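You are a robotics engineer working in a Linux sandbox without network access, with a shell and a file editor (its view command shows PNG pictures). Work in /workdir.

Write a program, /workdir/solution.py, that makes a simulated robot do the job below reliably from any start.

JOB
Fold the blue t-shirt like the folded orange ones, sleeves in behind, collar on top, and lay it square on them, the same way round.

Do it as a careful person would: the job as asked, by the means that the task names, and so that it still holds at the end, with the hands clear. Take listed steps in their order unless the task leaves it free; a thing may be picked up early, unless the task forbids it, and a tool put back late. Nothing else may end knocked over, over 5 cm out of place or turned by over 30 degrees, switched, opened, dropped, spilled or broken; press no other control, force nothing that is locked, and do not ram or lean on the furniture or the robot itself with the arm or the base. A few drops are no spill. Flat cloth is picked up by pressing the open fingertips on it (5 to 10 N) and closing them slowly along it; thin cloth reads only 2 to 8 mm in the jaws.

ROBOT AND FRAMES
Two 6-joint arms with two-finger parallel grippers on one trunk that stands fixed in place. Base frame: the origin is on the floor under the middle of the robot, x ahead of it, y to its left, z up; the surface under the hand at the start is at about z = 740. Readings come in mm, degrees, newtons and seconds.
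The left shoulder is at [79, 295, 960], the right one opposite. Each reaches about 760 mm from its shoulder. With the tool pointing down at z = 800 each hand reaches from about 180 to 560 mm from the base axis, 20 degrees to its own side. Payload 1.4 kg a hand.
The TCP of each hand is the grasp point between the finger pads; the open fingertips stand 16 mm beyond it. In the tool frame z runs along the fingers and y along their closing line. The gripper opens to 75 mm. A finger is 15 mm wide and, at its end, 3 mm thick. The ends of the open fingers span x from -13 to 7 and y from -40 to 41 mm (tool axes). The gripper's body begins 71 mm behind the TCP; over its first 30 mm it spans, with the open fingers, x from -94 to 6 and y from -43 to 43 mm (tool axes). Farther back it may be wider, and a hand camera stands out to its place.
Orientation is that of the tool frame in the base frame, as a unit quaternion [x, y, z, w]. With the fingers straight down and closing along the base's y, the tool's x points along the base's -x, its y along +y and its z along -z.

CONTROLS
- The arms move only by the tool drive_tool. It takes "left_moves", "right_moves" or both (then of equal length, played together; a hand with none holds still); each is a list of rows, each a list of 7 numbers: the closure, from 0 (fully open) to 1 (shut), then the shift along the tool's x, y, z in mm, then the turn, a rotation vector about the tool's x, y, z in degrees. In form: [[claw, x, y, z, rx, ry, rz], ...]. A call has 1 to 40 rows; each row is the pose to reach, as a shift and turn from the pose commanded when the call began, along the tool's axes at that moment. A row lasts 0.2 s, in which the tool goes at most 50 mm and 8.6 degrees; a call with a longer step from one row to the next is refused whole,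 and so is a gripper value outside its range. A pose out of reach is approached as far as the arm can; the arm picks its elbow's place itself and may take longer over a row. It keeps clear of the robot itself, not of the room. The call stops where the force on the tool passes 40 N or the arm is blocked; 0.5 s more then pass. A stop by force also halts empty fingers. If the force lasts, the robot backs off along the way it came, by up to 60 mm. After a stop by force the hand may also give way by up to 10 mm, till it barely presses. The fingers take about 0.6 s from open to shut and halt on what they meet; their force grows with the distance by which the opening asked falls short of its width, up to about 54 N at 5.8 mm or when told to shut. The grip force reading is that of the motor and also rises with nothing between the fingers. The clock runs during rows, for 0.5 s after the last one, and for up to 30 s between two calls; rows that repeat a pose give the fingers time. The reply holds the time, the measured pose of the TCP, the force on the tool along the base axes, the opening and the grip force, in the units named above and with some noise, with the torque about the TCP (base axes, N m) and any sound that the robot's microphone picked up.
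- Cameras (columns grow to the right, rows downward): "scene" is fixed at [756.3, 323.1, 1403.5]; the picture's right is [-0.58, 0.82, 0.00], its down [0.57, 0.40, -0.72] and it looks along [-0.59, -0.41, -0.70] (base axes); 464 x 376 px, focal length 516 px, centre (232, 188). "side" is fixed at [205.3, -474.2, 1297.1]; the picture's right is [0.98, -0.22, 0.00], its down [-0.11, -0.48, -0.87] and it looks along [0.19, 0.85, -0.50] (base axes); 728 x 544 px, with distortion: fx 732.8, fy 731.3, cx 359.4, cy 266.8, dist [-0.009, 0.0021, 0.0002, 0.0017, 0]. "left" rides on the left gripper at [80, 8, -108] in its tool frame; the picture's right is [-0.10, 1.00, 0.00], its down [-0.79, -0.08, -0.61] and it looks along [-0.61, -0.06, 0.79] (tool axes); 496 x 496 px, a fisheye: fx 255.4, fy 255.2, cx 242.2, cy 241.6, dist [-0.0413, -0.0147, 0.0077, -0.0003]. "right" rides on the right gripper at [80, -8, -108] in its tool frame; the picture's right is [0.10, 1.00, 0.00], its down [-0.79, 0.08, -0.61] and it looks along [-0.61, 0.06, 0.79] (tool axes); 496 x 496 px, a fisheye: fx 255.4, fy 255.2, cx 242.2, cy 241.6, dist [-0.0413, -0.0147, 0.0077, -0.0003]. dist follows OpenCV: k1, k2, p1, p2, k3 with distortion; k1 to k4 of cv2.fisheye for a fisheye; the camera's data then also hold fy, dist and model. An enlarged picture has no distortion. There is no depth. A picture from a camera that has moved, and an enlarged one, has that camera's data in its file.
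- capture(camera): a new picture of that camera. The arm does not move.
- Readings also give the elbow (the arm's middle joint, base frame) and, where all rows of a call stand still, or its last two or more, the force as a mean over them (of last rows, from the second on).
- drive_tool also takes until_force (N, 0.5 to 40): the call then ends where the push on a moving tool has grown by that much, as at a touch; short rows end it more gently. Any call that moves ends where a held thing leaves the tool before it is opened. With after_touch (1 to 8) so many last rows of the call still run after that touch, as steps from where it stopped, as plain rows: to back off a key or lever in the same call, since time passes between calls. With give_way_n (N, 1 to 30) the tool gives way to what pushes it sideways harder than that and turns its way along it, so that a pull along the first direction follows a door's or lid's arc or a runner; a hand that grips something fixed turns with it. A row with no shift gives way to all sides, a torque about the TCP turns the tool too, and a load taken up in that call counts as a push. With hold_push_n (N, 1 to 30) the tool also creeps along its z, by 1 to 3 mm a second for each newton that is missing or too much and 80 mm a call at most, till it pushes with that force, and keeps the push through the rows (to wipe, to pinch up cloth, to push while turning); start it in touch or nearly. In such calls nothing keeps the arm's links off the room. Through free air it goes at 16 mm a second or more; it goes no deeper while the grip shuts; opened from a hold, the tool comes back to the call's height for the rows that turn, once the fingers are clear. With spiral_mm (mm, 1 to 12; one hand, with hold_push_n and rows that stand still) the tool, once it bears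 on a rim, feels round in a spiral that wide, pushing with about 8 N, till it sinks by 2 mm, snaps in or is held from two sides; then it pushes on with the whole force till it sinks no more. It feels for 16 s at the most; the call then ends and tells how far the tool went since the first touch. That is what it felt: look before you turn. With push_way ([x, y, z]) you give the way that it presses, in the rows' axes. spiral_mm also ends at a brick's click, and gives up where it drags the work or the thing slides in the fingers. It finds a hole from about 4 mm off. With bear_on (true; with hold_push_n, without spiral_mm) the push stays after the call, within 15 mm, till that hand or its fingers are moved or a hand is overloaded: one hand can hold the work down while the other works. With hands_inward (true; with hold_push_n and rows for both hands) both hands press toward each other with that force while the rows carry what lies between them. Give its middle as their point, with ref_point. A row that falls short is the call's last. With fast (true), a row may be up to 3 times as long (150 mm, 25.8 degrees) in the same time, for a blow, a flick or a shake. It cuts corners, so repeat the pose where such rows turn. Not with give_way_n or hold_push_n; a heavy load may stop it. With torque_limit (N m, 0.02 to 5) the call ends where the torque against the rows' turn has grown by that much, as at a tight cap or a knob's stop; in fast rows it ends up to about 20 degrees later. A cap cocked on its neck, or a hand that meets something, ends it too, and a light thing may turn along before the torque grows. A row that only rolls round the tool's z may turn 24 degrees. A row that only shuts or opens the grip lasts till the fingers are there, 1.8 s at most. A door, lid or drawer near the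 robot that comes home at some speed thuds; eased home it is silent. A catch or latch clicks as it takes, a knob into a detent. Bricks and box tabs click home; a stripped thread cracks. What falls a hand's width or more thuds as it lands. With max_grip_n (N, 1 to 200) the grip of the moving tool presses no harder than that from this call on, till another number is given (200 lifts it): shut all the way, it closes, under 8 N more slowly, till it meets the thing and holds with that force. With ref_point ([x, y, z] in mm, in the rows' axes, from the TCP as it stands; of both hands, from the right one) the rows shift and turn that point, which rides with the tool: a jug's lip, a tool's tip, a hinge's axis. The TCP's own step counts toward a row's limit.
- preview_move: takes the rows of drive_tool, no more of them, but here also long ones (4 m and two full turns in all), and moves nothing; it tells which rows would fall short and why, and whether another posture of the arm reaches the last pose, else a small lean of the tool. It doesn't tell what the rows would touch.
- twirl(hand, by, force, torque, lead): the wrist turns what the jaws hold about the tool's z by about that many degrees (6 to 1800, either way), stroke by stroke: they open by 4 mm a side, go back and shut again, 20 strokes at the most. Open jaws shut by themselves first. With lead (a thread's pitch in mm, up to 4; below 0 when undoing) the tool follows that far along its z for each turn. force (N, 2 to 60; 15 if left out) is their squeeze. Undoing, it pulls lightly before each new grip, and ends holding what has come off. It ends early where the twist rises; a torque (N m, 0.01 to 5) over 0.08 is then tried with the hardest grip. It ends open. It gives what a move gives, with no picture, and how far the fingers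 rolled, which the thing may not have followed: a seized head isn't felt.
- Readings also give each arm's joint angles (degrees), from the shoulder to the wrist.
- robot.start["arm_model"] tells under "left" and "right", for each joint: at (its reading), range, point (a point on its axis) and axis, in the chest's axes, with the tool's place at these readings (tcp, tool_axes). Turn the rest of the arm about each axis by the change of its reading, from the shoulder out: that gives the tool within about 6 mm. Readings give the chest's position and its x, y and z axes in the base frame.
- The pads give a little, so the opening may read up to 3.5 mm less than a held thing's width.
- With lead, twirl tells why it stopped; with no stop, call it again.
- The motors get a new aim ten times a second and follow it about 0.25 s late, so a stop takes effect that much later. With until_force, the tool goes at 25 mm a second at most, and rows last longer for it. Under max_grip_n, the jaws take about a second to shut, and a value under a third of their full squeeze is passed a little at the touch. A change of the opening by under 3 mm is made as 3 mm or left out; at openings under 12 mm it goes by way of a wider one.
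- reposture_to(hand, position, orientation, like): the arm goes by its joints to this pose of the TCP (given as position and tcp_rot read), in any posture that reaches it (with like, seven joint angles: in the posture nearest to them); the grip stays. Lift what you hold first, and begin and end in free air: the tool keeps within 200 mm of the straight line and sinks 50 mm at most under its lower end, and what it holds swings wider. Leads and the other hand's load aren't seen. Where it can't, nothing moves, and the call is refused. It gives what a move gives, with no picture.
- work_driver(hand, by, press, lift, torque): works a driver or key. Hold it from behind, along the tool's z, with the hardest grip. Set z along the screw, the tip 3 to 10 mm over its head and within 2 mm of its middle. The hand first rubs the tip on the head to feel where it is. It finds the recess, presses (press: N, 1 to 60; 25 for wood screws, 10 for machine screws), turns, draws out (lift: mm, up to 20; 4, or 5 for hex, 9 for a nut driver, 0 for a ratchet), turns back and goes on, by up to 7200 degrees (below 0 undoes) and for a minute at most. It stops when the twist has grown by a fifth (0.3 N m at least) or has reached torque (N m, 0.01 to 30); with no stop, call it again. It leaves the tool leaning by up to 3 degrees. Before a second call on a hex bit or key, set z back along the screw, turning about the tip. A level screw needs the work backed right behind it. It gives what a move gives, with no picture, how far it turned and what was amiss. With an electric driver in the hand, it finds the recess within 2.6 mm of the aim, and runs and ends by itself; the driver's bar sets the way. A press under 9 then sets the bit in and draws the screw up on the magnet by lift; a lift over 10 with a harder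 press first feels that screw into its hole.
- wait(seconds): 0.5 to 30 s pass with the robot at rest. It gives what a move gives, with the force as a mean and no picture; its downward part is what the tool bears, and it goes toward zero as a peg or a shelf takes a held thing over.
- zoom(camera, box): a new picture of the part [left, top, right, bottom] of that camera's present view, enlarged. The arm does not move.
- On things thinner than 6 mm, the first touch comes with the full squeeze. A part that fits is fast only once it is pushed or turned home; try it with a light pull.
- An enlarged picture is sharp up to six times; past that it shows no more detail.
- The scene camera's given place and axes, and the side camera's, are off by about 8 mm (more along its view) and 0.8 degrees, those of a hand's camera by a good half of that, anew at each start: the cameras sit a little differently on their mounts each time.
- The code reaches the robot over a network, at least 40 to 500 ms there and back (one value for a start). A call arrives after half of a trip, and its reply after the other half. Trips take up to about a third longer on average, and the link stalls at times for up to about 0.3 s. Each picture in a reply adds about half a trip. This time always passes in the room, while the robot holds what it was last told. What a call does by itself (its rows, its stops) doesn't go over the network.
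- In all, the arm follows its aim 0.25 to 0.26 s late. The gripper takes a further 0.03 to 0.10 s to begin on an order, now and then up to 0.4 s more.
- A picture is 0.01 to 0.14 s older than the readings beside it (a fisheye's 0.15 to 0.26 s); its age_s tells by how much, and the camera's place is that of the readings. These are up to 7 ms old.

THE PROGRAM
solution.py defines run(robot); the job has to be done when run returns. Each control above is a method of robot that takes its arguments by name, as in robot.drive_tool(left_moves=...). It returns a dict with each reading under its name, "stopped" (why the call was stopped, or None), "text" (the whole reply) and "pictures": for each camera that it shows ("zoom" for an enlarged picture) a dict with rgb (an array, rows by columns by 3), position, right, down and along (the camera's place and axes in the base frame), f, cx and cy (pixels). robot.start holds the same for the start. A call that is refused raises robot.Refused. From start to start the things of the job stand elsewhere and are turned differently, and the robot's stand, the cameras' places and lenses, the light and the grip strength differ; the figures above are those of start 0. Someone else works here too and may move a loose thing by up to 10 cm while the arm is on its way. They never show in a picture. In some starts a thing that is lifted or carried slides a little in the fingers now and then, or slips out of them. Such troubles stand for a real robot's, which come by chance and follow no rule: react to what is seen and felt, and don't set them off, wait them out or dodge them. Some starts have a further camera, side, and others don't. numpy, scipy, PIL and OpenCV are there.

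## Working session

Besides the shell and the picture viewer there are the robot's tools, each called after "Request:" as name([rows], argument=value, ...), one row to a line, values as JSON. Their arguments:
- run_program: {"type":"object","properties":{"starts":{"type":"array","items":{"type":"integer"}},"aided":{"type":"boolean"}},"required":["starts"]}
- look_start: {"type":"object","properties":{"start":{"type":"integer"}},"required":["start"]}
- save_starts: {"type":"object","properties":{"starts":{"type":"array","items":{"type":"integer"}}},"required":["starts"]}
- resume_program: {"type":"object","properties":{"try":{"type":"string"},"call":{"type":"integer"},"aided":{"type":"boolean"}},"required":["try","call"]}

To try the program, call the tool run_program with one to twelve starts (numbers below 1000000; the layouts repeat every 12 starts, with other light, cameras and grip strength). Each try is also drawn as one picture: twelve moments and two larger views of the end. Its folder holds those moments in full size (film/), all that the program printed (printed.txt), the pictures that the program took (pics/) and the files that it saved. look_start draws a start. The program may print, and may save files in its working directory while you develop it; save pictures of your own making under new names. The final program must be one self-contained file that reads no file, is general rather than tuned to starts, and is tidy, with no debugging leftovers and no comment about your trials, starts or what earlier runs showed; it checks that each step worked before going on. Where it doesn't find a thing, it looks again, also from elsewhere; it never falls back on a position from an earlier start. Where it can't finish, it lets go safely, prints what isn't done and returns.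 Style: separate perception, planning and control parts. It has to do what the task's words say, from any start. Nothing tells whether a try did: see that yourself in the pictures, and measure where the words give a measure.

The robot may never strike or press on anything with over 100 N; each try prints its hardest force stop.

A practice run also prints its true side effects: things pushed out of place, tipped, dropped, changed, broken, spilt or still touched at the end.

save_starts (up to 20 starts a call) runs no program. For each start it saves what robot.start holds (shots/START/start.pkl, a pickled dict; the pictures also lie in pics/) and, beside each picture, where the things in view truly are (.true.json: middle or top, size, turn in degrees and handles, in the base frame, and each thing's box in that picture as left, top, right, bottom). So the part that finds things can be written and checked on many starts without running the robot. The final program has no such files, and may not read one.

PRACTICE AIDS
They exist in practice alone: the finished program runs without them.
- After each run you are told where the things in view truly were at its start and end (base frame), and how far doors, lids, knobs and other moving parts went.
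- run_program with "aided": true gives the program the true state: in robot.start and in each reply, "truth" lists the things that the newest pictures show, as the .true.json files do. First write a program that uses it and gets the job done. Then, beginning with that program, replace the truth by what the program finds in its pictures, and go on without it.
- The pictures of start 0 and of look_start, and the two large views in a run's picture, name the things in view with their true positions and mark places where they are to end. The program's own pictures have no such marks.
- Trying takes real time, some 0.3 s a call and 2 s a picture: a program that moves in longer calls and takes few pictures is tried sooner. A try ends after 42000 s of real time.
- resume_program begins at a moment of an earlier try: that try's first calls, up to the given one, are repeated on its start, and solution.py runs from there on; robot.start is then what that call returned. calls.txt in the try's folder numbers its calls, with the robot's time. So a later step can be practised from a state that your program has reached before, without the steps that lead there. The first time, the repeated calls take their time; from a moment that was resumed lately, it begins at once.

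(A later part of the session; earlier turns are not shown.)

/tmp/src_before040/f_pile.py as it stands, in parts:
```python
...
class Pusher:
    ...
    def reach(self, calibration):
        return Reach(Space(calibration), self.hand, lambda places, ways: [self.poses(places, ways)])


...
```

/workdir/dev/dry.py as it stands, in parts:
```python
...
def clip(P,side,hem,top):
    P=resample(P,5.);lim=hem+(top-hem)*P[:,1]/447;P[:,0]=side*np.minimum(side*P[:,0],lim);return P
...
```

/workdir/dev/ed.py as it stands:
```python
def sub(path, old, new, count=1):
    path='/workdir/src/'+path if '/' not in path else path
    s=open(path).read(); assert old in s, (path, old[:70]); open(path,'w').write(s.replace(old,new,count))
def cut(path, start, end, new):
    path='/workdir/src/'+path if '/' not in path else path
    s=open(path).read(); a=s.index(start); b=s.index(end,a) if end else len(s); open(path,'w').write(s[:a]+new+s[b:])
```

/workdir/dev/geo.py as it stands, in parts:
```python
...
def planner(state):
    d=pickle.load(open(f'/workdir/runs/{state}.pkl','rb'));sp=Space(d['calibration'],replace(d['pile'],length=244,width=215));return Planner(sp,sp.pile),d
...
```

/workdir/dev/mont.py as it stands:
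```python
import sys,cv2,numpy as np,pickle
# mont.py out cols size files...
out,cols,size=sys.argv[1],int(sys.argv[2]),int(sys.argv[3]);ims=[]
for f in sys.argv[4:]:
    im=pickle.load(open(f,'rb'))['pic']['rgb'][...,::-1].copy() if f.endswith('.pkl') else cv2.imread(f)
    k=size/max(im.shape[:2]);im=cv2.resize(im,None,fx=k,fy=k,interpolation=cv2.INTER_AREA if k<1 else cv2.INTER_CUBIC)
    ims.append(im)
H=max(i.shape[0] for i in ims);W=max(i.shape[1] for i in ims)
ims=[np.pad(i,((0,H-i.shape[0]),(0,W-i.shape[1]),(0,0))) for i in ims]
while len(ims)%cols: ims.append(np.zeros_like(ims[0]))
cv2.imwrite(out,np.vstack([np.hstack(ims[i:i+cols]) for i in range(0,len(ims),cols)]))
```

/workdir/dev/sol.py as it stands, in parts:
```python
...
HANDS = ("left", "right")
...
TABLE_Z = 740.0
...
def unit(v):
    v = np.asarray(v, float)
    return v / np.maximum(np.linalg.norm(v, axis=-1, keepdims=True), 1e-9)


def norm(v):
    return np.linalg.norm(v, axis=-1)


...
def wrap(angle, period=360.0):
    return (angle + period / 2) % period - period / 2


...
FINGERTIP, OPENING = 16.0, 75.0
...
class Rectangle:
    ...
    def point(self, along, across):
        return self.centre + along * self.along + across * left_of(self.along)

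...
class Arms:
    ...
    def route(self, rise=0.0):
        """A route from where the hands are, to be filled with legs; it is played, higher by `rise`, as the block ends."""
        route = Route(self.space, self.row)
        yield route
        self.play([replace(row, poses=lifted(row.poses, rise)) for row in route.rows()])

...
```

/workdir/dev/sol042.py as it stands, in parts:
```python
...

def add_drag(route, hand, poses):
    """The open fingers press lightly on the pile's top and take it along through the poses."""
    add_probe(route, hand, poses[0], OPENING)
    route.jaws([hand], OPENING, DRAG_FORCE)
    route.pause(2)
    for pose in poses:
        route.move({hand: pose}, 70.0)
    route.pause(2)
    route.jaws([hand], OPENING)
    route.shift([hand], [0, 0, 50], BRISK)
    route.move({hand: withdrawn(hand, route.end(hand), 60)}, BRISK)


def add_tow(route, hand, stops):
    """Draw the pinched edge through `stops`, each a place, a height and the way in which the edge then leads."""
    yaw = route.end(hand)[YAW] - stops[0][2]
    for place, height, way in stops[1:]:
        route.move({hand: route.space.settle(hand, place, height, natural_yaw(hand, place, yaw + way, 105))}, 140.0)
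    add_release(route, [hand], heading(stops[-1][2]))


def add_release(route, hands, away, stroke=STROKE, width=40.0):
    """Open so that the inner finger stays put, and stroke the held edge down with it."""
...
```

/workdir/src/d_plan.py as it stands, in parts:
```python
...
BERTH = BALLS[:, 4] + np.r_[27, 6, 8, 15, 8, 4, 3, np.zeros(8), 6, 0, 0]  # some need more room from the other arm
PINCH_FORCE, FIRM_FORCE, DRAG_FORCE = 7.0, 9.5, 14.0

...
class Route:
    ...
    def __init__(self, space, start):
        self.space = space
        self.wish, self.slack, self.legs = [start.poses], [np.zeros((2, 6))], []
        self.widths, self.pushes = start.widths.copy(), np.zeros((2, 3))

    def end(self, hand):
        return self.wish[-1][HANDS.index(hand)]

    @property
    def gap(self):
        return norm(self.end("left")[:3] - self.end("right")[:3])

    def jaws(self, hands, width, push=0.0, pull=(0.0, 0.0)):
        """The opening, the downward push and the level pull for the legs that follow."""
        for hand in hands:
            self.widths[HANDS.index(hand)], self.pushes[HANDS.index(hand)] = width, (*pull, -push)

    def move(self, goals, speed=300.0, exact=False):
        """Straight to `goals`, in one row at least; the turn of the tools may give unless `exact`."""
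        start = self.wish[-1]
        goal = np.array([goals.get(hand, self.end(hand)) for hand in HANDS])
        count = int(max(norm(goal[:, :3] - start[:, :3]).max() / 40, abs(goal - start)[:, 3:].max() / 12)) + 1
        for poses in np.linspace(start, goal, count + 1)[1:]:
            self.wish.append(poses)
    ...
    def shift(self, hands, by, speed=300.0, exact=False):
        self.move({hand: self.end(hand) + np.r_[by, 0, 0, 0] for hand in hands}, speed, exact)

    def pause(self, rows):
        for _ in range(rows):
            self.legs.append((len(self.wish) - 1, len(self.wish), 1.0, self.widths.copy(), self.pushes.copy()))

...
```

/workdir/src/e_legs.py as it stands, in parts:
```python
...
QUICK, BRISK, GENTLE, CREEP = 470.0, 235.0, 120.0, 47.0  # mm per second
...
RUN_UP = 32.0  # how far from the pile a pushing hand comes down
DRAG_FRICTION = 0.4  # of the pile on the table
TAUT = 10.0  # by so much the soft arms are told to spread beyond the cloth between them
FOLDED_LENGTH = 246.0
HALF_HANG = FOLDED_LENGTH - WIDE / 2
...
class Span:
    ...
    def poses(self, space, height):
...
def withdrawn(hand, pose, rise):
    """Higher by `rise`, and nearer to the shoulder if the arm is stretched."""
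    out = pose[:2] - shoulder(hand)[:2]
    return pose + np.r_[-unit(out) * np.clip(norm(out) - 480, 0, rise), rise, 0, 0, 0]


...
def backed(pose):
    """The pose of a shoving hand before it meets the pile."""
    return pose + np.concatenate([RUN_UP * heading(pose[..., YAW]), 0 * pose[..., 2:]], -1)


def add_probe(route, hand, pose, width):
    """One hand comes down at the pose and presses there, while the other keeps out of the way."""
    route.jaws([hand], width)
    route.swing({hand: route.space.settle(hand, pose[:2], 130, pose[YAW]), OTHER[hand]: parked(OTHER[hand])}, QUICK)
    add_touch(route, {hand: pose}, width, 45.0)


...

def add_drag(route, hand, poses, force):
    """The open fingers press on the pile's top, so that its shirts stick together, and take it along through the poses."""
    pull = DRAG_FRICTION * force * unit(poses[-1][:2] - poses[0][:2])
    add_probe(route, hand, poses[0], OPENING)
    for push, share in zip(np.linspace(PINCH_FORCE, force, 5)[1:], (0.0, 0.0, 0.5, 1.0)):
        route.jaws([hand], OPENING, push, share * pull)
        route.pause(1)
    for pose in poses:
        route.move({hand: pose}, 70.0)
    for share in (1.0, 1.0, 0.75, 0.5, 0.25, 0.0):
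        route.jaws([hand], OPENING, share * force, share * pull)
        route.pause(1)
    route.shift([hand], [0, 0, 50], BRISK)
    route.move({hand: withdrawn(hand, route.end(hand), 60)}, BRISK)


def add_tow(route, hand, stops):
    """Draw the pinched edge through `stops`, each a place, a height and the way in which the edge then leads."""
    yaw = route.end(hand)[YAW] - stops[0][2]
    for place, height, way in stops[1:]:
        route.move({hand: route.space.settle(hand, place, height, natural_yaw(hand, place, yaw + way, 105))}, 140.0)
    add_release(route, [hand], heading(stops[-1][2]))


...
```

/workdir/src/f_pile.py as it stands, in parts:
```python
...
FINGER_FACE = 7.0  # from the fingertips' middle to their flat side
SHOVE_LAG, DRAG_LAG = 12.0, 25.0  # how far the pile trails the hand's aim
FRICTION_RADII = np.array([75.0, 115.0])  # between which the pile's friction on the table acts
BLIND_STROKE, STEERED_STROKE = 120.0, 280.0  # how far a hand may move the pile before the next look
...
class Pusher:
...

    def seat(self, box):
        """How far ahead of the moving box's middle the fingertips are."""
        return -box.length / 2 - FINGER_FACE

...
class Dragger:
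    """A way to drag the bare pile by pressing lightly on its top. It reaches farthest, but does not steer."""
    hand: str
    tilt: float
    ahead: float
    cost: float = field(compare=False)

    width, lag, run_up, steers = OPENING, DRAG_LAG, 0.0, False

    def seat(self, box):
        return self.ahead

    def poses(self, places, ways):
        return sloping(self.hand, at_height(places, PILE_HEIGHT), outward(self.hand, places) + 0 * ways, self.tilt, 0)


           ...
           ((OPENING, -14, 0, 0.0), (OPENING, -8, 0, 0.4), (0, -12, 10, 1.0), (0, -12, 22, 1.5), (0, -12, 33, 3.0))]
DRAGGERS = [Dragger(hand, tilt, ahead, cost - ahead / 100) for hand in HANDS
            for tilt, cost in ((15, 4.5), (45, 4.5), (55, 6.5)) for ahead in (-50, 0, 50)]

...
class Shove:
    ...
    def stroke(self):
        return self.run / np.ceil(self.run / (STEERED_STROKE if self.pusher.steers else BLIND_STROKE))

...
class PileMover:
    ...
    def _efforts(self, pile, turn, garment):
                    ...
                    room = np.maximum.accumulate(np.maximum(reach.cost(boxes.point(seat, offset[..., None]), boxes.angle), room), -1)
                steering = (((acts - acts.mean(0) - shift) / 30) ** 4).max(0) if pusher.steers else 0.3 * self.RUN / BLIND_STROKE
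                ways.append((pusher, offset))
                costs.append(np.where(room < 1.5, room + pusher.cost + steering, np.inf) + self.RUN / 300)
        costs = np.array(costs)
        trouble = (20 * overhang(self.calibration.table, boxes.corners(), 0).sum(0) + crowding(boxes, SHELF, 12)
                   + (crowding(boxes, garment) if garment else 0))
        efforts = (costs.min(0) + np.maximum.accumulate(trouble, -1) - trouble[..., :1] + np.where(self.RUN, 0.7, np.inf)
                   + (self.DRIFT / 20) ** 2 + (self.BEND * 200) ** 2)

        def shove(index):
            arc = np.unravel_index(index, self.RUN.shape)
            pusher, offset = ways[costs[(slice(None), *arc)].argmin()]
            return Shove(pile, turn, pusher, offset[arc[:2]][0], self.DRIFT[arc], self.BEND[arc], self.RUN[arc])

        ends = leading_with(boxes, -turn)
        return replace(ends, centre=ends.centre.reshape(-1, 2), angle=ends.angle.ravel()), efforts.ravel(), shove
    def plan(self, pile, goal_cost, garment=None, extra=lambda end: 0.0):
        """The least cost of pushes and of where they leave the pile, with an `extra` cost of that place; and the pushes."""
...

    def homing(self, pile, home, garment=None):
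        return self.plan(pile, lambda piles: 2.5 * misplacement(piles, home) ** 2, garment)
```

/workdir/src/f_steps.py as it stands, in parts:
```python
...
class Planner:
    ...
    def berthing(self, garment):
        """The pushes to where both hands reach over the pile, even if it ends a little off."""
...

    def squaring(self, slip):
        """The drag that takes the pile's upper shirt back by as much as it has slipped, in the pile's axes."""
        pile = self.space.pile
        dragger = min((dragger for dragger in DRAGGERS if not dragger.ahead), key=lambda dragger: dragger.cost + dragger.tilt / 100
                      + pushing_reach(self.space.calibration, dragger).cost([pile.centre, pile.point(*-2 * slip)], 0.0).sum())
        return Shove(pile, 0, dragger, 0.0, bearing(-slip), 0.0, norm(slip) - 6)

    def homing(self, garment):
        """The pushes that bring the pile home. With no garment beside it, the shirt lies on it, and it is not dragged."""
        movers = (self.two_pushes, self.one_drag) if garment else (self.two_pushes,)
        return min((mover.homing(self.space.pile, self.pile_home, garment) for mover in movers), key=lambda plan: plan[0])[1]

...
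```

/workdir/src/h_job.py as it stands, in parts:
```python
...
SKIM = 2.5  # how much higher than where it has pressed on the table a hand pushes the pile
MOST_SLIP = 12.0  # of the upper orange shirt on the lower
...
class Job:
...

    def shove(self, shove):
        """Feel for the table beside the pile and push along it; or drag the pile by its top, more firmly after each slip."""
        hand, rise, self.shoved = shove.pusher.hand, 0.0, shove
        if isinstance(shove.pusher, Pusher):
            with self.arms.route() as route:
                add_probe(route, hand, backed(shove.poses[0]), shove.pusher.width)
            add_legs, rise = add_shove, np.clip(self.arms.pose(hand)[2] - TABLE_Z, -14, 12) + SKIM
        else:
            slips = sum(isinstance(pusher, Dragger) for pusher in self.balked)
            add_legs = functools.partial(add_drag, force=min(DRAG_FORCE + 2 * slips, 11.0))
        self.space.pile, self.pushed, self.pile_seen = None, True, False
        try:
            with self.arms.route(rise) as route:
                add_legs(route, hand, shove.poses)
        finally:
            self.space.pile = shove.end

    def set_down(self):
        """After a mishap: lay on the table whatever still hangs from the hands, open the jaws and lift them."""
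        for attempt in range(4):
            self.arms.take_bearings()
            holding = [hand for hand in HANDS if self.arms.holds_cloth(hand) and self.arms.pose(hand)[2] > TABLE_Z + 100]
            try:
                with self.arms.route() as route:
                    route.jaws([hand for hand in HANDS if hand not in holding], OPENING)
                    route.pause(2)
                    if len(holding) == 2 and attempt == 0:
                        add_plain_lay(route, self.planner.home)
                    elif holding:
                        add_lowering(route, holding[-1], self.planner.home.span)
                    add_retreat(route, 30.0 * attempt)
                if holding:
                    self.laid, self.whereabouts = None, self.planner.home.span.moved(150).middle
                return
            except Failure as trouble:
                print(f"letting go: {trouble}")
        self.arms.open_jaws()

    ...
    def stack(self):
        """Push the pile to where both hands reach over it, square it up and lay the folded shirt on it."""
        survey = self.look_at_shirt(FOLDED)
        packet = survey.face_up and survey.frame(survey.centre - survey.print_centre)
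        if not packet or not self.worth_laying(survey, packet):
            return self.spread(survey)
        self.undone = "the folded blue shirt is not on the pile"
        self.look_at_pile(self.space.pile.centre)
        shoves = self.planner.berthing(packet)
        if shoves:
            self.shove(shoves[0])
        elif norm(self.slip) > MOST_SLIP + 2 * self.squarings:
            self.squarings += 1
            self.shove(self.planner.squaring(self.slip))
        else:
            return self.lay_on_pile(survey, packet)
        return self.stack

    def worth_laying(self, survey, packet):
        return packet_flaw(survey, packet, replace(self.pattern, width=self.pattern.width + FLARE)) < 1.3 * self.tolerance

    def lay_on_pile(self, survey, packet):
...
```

```bash
cd /workdir/dev; cat > /tmp/e.py <<'E'
from ed import *
sub('d_plan.py','7.0, 9.5, 14.0','7.0, 9.5, 13.0')
cut('e_legs.py','def add_drag(','def add_tow(','''def add_drag(route, hand, poses):
    """The open fingers press on the pile's top, so that its shirts stick together, and take it along through the poses.
    They cease to pull before they cease to press."""
    way = unit(poses[-1][:2] - poses[0][:2])
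    add_probe(route, hand, poses[0], OPENING)
    for push, share in ((FIRM_FORCE, 0.0), (DRAG_FORCE, 0.0), (DRAG_FORCE, 0.0), (DRAG_FORCE, 0.5), (DRAG_FORCE, 1.0)):
        route.jaws([hand], OPENING, push, share * DRAG_FRICTION * push * way)
        route.pause(1)
    for pose in poses:
        route.move({hand: pose}, 70.0, exact=True)
    route.pause(2)
    route.jaws([hand], OPENING, DRAG_FORCE)
    route.shift([hand], np.r_[-0.8 * DRAG_LAG * way, 0], CREEP)
    for share in (1.0, 0.75, 0.5, 0.25, 0.0):
        route.jaws([hand], OPENING, share * DRAG_FORCE)
        route.pause(1)
    route.move({hand: withdrawn(hand, route.end(hand), 10)}, BRISK)
    route.shift([hand], [0, 0, 30], BRISK)
    route.move({hand: withdrawn(hand, route.end(hand), 70)}, BRISK)


''')
sub('e_legs.py','DRAG_FRICTION = 0.4  # of the pile on the table\n','DRAG_FRICTION = 0.4  # of the pile on the table\nSHOVE_LAG, DRAG_LAG = 12.0, 20.0  # how far the pile trails the hand\'s aim\n')
sub('f_pile.py',"SHOVE_LAG, DRAG_LAG = 12.0, 25.0  # how far the pile trails the hand's aim\n","")
sub('f_pile.py','''    def seat(self, box):
        """How far ahead''','''    @property
    def stroke(self):
        return STEERED_STROKE if self.steers else BLIND_STROKE

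    def seat(self, box):
        """How far ahead''')
sub('f_pile.py','''"""A way to drag the bare pile by pressing lightly on its top. It reaches farthest, but does not steer."""''','''"""A way to drag the bare pile by pressing on its top. It reaches farthest, but does not steer. Fingers that
    slope by 45 degrees no longer touch with their pads, and slide."""''')
sub('f_pile.py','''    def seat(self, box):
        return self.ahead
''','''    @property
    def stroke(self):
        """Not so far that sliding fingers would drop off the pile."""
        return min(BLIND_STROKE, 90.0 - self.ahead)

    def seat(self, box):
        return self.ahead
''')
sub('f_pile.py','''Dragger(hand, tilt, ahead, cost - ahead / 100) for hand in HANDS
            for tilt, cost in ((15, 4.5), (45, 4.5), (55, 6.5)) for ahead in (-50, 0, 50)]''','''Dragger(hand, tilt, ahead, cost + abs(ahead + 10) / 100) for hand in HANDS
            for tilt, cost in ((15, 4.5), (30, 4.6), (37, 4.8), (41, 5.8)) for ahead in (-50, -10, 20, 50)]''')
sub('f_pile.py','(STEERED_STROKE if self.pusher.steers else BLIND_STROKE))','self.pusher.stroke)')
sub('f_pile.py','+ (self.DRIFT / 20) ** 2 +','+ (self.DRIFT / 20) ** 2 + (self.DRIFT * self.RUN / 4000) ** 2 +')
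sub('f_pile.py','''    def homing(self, pile, home, garment=None):
''','''    def homing(self, pile, home, garment=None):
        """It aims a little short of home, as the pile is easier pushed away than fetched."""
        home = replace(home, centre=home.centre - 6 * unit(home.centre))
''')
cut('f_steps.py','    def squaring(self','    def homing(self','''    def squaring(self, slip, garment):
        """A push against the side on which the pile's upper shirt stands out by `slip`, in the pile's axes, if one is
        in reach. That shirt slides back before the lower one is touched."""
        pile = self.space.pile
        slip = np.where(abs(slip) == abs(slip).max(), slip, 0)

        def cost(piles):
            return 9 * norm(piles.centre - pile.point(*-1.3 * slip)) / norm(slip) + (wrap(piles.angle - pile.angle) / 2) ** 2

        return self.one_push.plan(pile, cost, garment)[1]

''')
cut('h_job.py','    def shove(self','    def set_down','''    def shove(self, shove):
        """Feel for the table beside the pile and push along it, or drag the pile by its top."""
        hand, add_legs, rise, self.shoved = shove.pusher.hand, add_drag, 0.0, shove
        if isinstance(shove.pusher, Pusher):
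            with self.arms.route() as route:
                add_probe(route, hand, backed(shove.poses[0]), shove.pusher.width)
            add_legs, rise = add_shove, np.clip(self.arms.pose(hand)[2] - TABLE_Z, -14, 12) + SKIM
        self.space.pile, self.pushed, self.pile_seen = None, True, False
        try:
            with self.arms.route(rise) as route:
                add_legs(route, hand, shove.poses)
        finally:
            self.space.pile = shove.end

''')
cut('h_job.py','        shoves = self.planner.berthing(packet)','    def worth_laying','''        shoves = self.planner.berthing(packet)
        if norm(self.slip) > (3 if shoves else 1) * MOST_SLIP + 3 * self.squarings:
            self.squarings += 1
            shoves = self.planner.squaring(self.slip, packet) or shoves
        if not shoves:
            return self.lay_on_pile(survey, packet)
        self.shove(shoves[0])
        return self.stack

''')
E
PYTHONPATH=. python3 /tmp/e.py; python3 build.py; grep -E '^>> (HOLD|PRINT|taut|strip_flaw|packet_flaw|tow|STEP (tuck|halve|fetch))' ../runs/043_start172/log.txt | sed -E 's/\| first.*//; s/slack True //; s/rank //; s/^>> //; s/ call.*//' | awk '/^HOLD/{printf "\n"} {printf "%s; ", $0}' | tail -19 | cut -c1-260
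```

```text
HOLD seam 3.1 1 up -1.0 ['l'] gap 387 lay [540, -260] 30.0 -338 4.4 None ; taut 383 -> 426; 
HOLD fold 0.4 0 up -1.0 ['l'] gap 408 lay [340, -200] -5.0 364 4.9 left ; taut 404 -> 443; STEP tuck; PRINT flaws [0.4 1.8 5.6 0.1 0.3] -93.0 -6.0; 
HOLD fold 0.9 0 up -1.0 ['l'] gap 425 lay [520, -300] 35.0 -364 10.0 left ; taut 421 -> 456; STEP tuck; PRINT flaws [0.3 1.1 0.7 0.6 0.2] 1.0 7.0; 
HOLD fold 2.6 0 up -1.0 ['l'] gap 405 lay [340, -200] -5.0 364 4.9 left ; taut 401 -> 439; STEP tuck; PRINT flaws [0.8 0.6 0.3 0.1 0.4] -18.0 -25.0; 
HOLD seam 2.2 1 up -1.0 ['l'] gap 388 lay [540, -260] 30.0 -338 4.5 None ; taut 384 -> 414; 
HOLD fold 1.5 0 up -1.0 ['l'] gap 404 lay [340, -200] 0.0 376 5.6 left ; taut 400 -> 436; STEP tuck; PRINT flaws [ 0.3  2.1  2.9  0.1 -0.2] -87.0 1.0; 
HOLD seam 1.6 0 up -1.0 ['l'] gap 395 lay [540, -260] 30.0 -338 4.6 None ; taut 391 -> 426; 
HOLD fold 1.6 0 up -1.0 ['l'] gap 403 lay [340, -200] 0.0 376 5.5 left ; taut 399 -> 441; STEP tuck; PRINT flaws [0.3 1.7 0.4 0.  0.4] -74.0 -8.0; 
HOLD seam 2.1 1 up -1.0 ['l'] gap 399 lay [540, -260] 30.0 -338 4.7 None ; taut 395 -> 431; 
HOLD fold 1.0 0 up -1.0 ['l'] gap 402 lay [340, -200] 0.0 376 5.5 left ; taut 398 -> 443; STEP tuck; PRINT flaws [0.2 2.  3.  0.1 0.7] -80.0 -20.0; 
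HOLD seam 3.1 1 up -1.0 ['l'] gap 399 lay [540, -260] 30.0 -338 4.7 None ; taut 395 -> 433; 
HOLD fold 1.8 0 up -1.0 ['l'] gap 393 lay [340, -200] 0.0 376 5.3 left ; taut 389 -> 422; STEP tuck; PRINT flaws [0.3 1.1 0.5 0.2 0.4] -65.0 -27.0; 
HOLD seam 3.7 1 up -1.0 ['l'] gap 413 lay [540, -300] 30.0 -337 2.3 None ; taut 409 -> 442; 
HOLD fold 0.8 0 up -1.0 ['l'] gap 403 lay [340, -200] 0.0 359 7.1 left ; taut 399 -> 437; STEP tuck; PRINT flaws [0.3 0.9 0.6 0.1 0. ] -67.0 5.0; 
HOLD seam 2.2 1 up -1.0 ['l'] gap 391 lay [540, -260] 30.0 -338 4.5 None ; taut 387 -> 428; 
HOLD fold 1.4 0 up -1.0 ['l'] gap 403 lay [340, -200] 0.0 357 7.1 left ; taut 399 -> 443; STEP tuck; PRINT flaws [0.3 1.3 1.7 0.4 0.4] 4.0 -2.0; 
HOLD seam 4.9 0 up -1.0 ['l'] gap 331 lay [540, -260] 30.0 -332 3.3 None ; taut 327 -> 403; 
HOLD fold 1.0 0 up -1.0 ['l'] gap 416 lay [340, -200] 0.0 357 7.5 left ; taut 412 -> 437; STEP tuck; PRINT flaws [0.5 0.7 0.7 0.2 0.1] -20.0 -3.0; PRINT tuck: the second long fold is out of reach; STEP tuck; PRINT flaws [0.5 0.7 0.9 0.1 0.1] -23.0 -4.0; PRINT 
HOLD seam 3.0 1 up -1.0 ['l'] gap 377 lay [540, -260] 30.0 -338 4.4 None ; taut 373 -> 438; 
```

```bash
cd /workdir/dev; python3 mont.py /tmp/m.png 4 400 $(ls ../runs/043_start172/top_*tuck*.png) $(ls ../runs/043_start172/top_4[345]*.png)
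```

```text
(no output)
```

View /tmp/m.png

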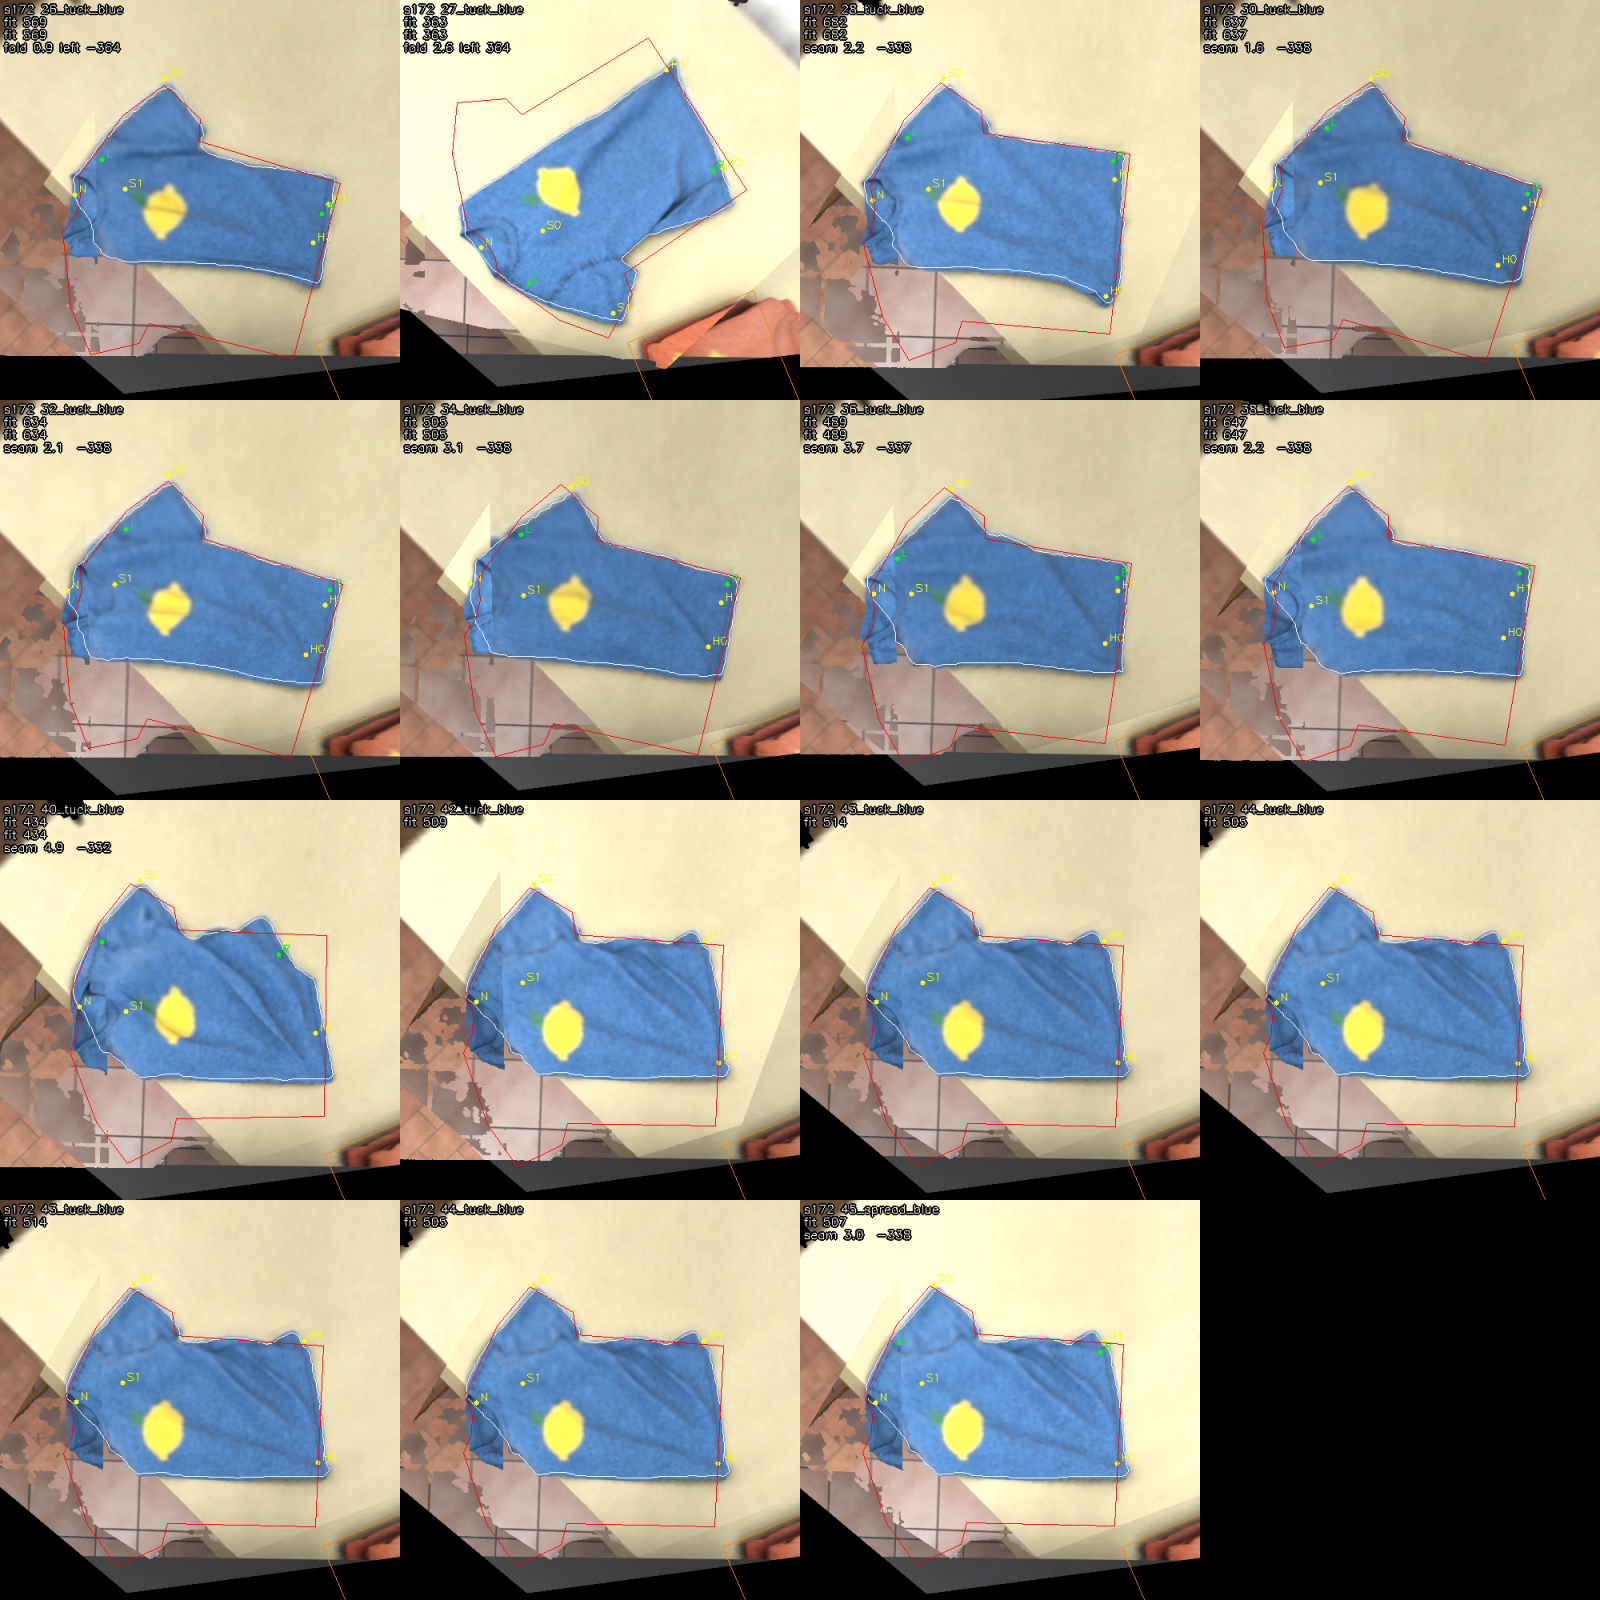

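```bash
cd /workdir/dev; python3 mont.py /tmp/m.png 4 400 $(ls ../runs/043_start172/top_{25,29,31,35}*.png) $(ls ../runs/043_start160/top_*tuck*.png ../runs/043_start148/top_*tuck*.png) $(ls ../runs/043_start160/top_*stack_blue.png ../runs/043_start160/top_*halve_blue.png| head -2); sed -n '/^def add_hanging/,/^def backed/p' ../src/e_legs.py | head -90
```

```text
def add_hanging(route, lay, height):
    """Lift the pinched shirt till it hangs free over the middle of its lay; returns the span there."""
    add_lift(route, 80)
    span = replace(lay.span.moved(0.45 * lay.travel), gap=route.gap)
    add_carry(route, span, height, QUICK)
    return span


def add_shakes(route, span, height, count=2):
    here = span.poses(route.space, height)
    for ahead in (55, -55) * count:
        route.move({hand: placed(here[hand], span.place(hand, ahead), height) for hand in HANDS}, 600.0)


def add_lay(route, span, travel, hang, rest, clearance=CLEARANCE, stroke=STROKE):
    """Let the hanging cloth's end touch down `travel` ahead of `span`, draw it out from there and let go."""
    way = np.sign(travel)
    route.move(span.moved(travel).poses(route.space, hang + clearance), 1.5 * BRISK)
    route.pause(2)
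    for ahead, height, speed in ((travel, hang, 200), (travel - 80 * way, hang - 50, 200), (55 * way, 50, 215), (0, rest, GENTLE)):
        route.move(span.moved(ahead).poses(route.space, height), speed)
    add_release(route, HANDS, -way * heading(span.angle), stroke)


def add_spreading(route, lay, hold):
    """Bring the hanging shirt to where its lay begins, and lay it out."""
    add_carry(route, lay.span.moved(lay.travel), hold.hang + CLEARANCE, 1.5 * BRISK)
    add_lay(route, lay.span, lay.travel, hold.hang, 8 if hold.lengthwise else 13, stroke=hold.stroke)


def add_tuck(route, span, way):
    """Raise the pinched fold toward the body, which lies `way` of it, till the wing hangs; then lay it on the wing."""
    for ahead, height, speed in ((23, 75, BRISK), (73, 140, BRISK), (154, 176, BRISK), (154, 176, 0), (154, 136, BRISK),
                                 (48, 48, 190), (-2, 10, GENTLE)):
        if speed:
            route.move(span.moved(way * ahead, 12).poses(route.space, height), speed)
        else:
            route.pause(2)
    add_release(route, HANDS, -way * heading(span.angle))


def add_halving(route, lay):
    """Lift the strip by its middle and lay it down doubled."""
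    add_lift(route, HALF_HANG - 10, TAUT, lay.span.toes)
    add_carry(route, lay.span.moved(lay.travel), HALF_HANG + 30, BRISK)
    add_lay(route, lay.span, lay.travel, HALF_HANG, 15, 30)


def add_stacking(route, held, lay, hang):
    """Peel the folded shirt off the table by its fold, and lay it on the pile, its collar first."""
    for ahead, height in ((15, 55), (70, 130), (130, hang - 15)):
        route.move(held.moved(ahead, TAUT).poses(route.space, height), BRISK)
    add_carry(route, lay.span.moved(lay.travel - 20), hang + 25, BRISK)
    add_lay(route, lay.span, lay.travel, hang, 15, 15)


def backed(pose):ls: cannot access '../runs/043_start148/top_*tuck*.png': No such file or directory
```

View /tmp/m.png

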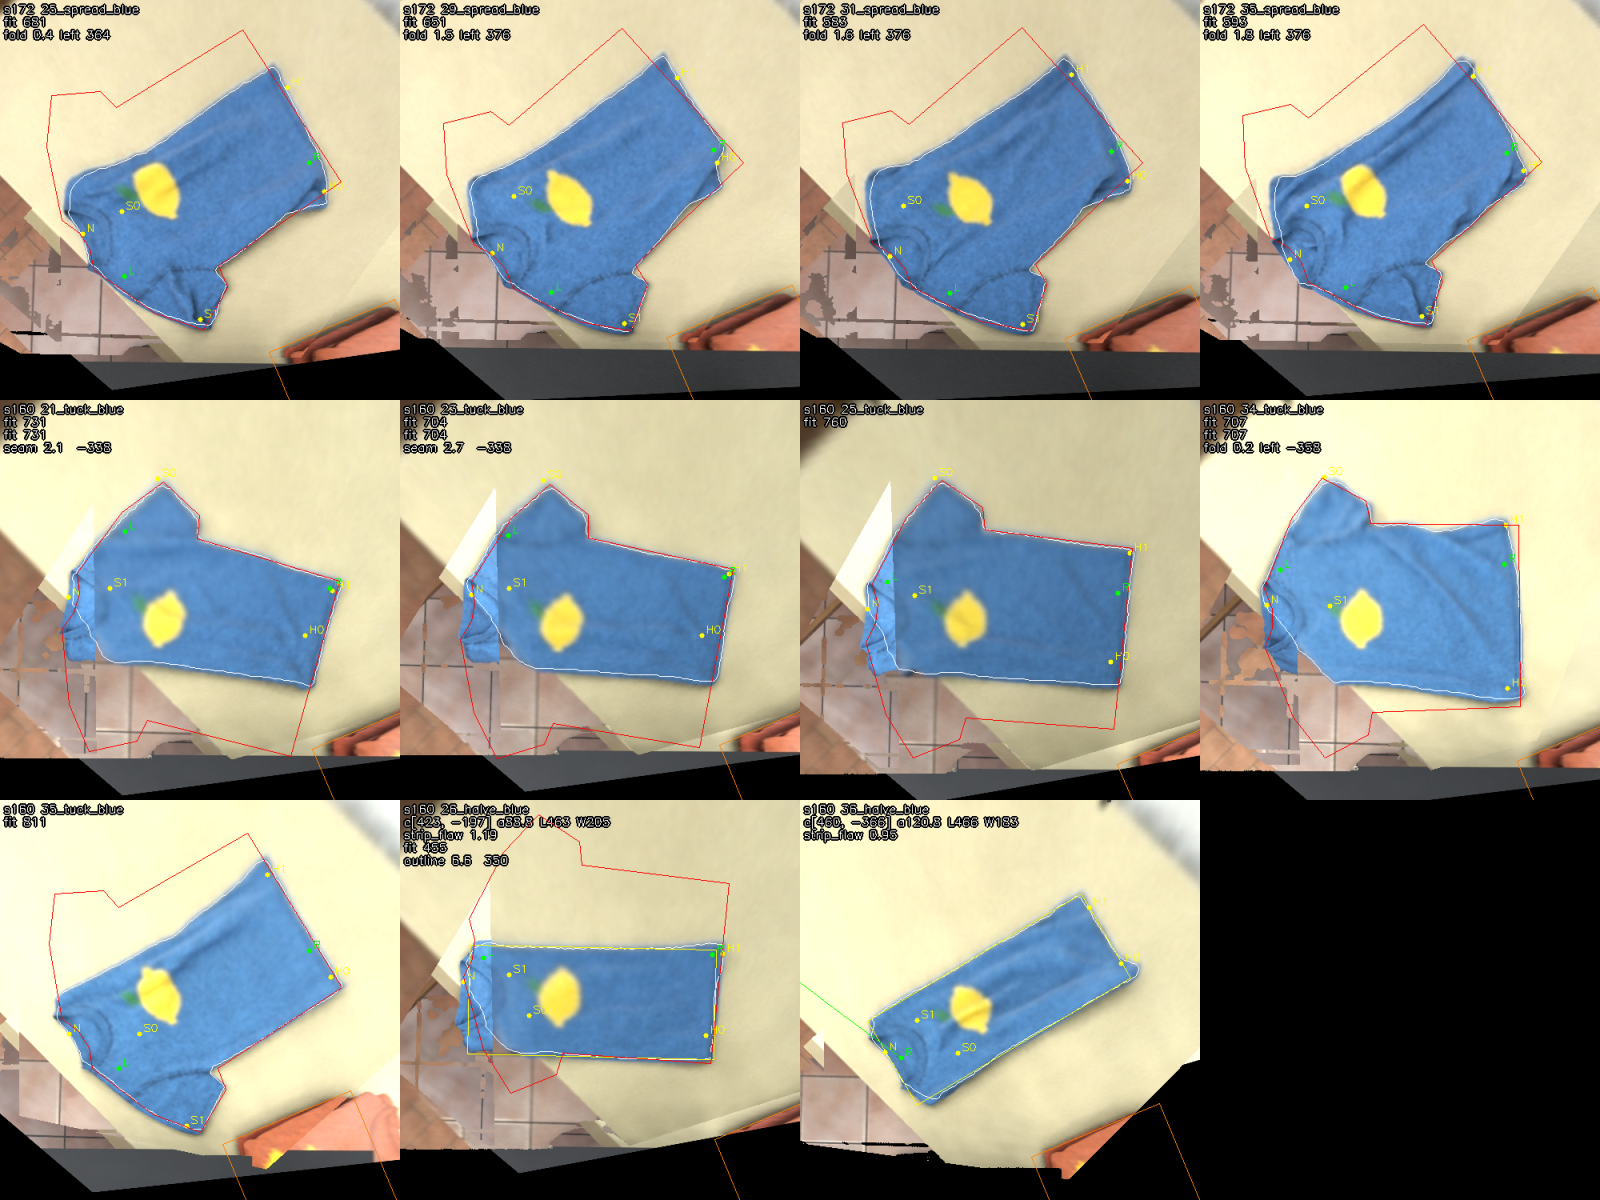

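```bash
cd /workdir/dev; cat rows.py; grep -E '^>> (HOLD fold|PRINT fl|pinch|STEP)' ../runs/043_start160/log.txt | sed -E 's/\| first.*//; s/slack True //; s/rank //; s/^>> //' | grep -A3 'HOLD fold' | cut -c1-170; sed -n '/^def add_release/,/^def backed/p' ../src/e_legs.py | head -40
```

```text
"""rows.py run call : true poses commanded in that drive call"""
import sys;sys.path.insert(0,'/workdir/dev')
from fake import *
import glob
def calls(run):
    f=open(f'/workdir/runs/{run}/calls.pkl','rb');out=[]
    while True:
        try: out.append(pickle.load(f))
        except EOFError: return out
if __name__=='__main__':
    run=sys.argv[1];C=pickle.load(open(sorted(glob.glob(f'/workdir/runs/{run}/state*'))[0],'rb'))['calibration'];cs=[c for c in calls(run) if c[1]=='drive_tool']
    for (n0,_,_,r0),(n,_,kw,r) in zip(cs,cs[1:]):
        if str(n) not in sys.argv[2:]: continue
        print('call',n,kw.get('fast'),r['stopped'])
        for i in range(len(kw['left_moves'])):
            P=[]
            for h in HANDS:
                R0=Rotation.from_quat(r0[h+'_tcp_rot']).as_matrix();row=kw[h+'_moves'][i];P.append(C.true_pose(h,frame_joints(h,r0[h+'_position']+R0@row[1:4],R0@rot_vector(row[4:]))))
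            print(i+1,np.round(P[0]),np.round(P[1]),'gap',round(norm(P[0][:3]-P[1][:3])),round(bearing(P[0][:2]-P[1][:2])))
        P=[C.true_pose(h,np.delete(r[h+'_joint angles'],2)) for h in HANDS];print('end',np.round(P[0]),np.round(P[1]),round(norm(P[0][:3]-P[1][:3])))
HOLD fold 0.2 0 up -1.0 ['l'] gap 402 lay [360, -200] 0.0 364 4.8 left 
pinch ('l', [285, -162, -53, 10], 'err', [0, -2, 3], 3.6) ('r', [465, -521, -63, 0], 'err', [-5, -3, 7], 5.4)
STEP tuck call 336 t 551.7
PRINT flaws [0.2 1.1 0.3 0.  0.6] -72.0 -3.0
--
HOLD fold 0.2 0 up -1.0 ['l'] gap 408 lay [360, -200] 0.0 364 4.9 left 
pinch ('l', [257, -187, -56, 15], 'err', [-2, -2, 3], 3.6) ('r', [484, -527, -56, 0], 'err', [-6, -7, 8], 3.6)
STEP tuck call 366 t 601.7
PRINT flaws [0.3 0.7 0.2 0.  0.3] -59.0 0.0
--
HOLD fold 1.0 0 up -1.0 ['l'] gap 404 lay [360, -200] 0.0 369 4.9 left 
pinch ('l', [269, -173, -53, 10], 'err', [-2, -2, 3], 5.4) ('r', [452, -534, -63, 0], 'err', [5, 1, 7], 7.5)
STEP tuck call 398 t 652.5
PRINT flaws [0.2 0.8 0.2 0.  0.5] -12.0 7.0
--
HOLD fold 3.3 0 up -1.0 ['l'] gap 389 lay [360, -200] 0.0 366 4.6 left 
pinch ('l', [330, -171, -63, 15], 'err', [-2, 0, 2], 3.3) ('r', [507, -518, -63, 5], 'err', [-3, -4, 6], 2.7)
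STEP tuck call 541 t 871.7
PRINT flaws [0.3 0.5 0.2 0.1 0.5] 59.0 2.0
--
HOLD fold 0.2 0 up -1.0 ['l'] gap 420 lay [520, -300] 35.0 -358 10.0 left 
pinch ('l', [524, 17, -89, 20], 'err', [-6, 1, -2], 3.6) ('r', [534, -403, -89, 0], 'err', [-1, -2, 4], 3.3)
STEP tuck call 557 t 898.1
PRINT flaws [0.8 1.  0.1 0.  0.3] -5.0 -13.0
def add_release(route, hands, away, stroke=STROKE, width=40.0):
    """Open so that the inner finger stays put, and stroke the held edge down with it."""
    for opening, slide in ((0.0, width / 4), (width / 2, width / 4), (width, 0.0)):
        route.jaws(hands, opening)
        route.shift(hands, np.r_[slide * away, 0])
    route.shift(hands, np.r_[stroke * away, 0], 2 * CREEP)
    route.shift(hands, [0, 0, 30], BRISK)
    route.move({hand: withdrawn(hand, route.end(hand), 60) for hand in hands}, 1.5 * BRISK)


def add_retreat(route, apart):
    """The empty hands rise clear of the table, each drawing so far to its own side."""
    starts = {hand: route.end(hand) for hand in HANDS}
    for height, aside in ((45, 0.0), (130, apart)):
        route.move({hand: placed(pose, pose[:2] + [0, aside * SIDE[hand]], max(height, pose[2] - TABLE_Z))
                    for hand, pose in starts.items()}, BRISK)


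def add_plain_lay(route, lay):
    """Both hands lay down what hangs from them, turned as suits their arms."""
    span = replace(lay.span, gap=route.gap, limit=0.0)
    add_carry(route, span.moved(0.6 * lay.travel), 470, BRISK)
    add_lay(route, span, lay.travel - 30, 420, 13)


def add_lowering(route, hand, span):
    """One hand, alone with the hanging shirt, draws it down along the span so that each hand can reach one end."""
    route.jaws([OTHER[hand]], OPENING)
    route.move({OTHER[hand]: parked(OTHER[hand])}, QUICK)
    far, near = span.place(OTHER[hand], 70), span.place(hand, 70)
    for place, height, speed in ((route.end(hand)[:2], 400, BRISK), (far, 470, BRISK), (far, 400, BRISK),
                                 (near + 40 * unit(far - near), 60, BRISK), (near, 25, GENTLE)):
        out = place - shoulder(hand)[:2]
        place = shoulder(hand)[:2] + unit(out) * np.clip(norm(out), 280, 590)
        route.move({hand: route.space.settle(hand, place, height, natural_yaw(hand, place, route.end(hand)[YAW], 30))}, speed)
    route.jaws([hand], OPENING)
    route.pause(2)
    route.move({hand: withdrawn(hand, route.end(hand), 100)}, BRISK)
```

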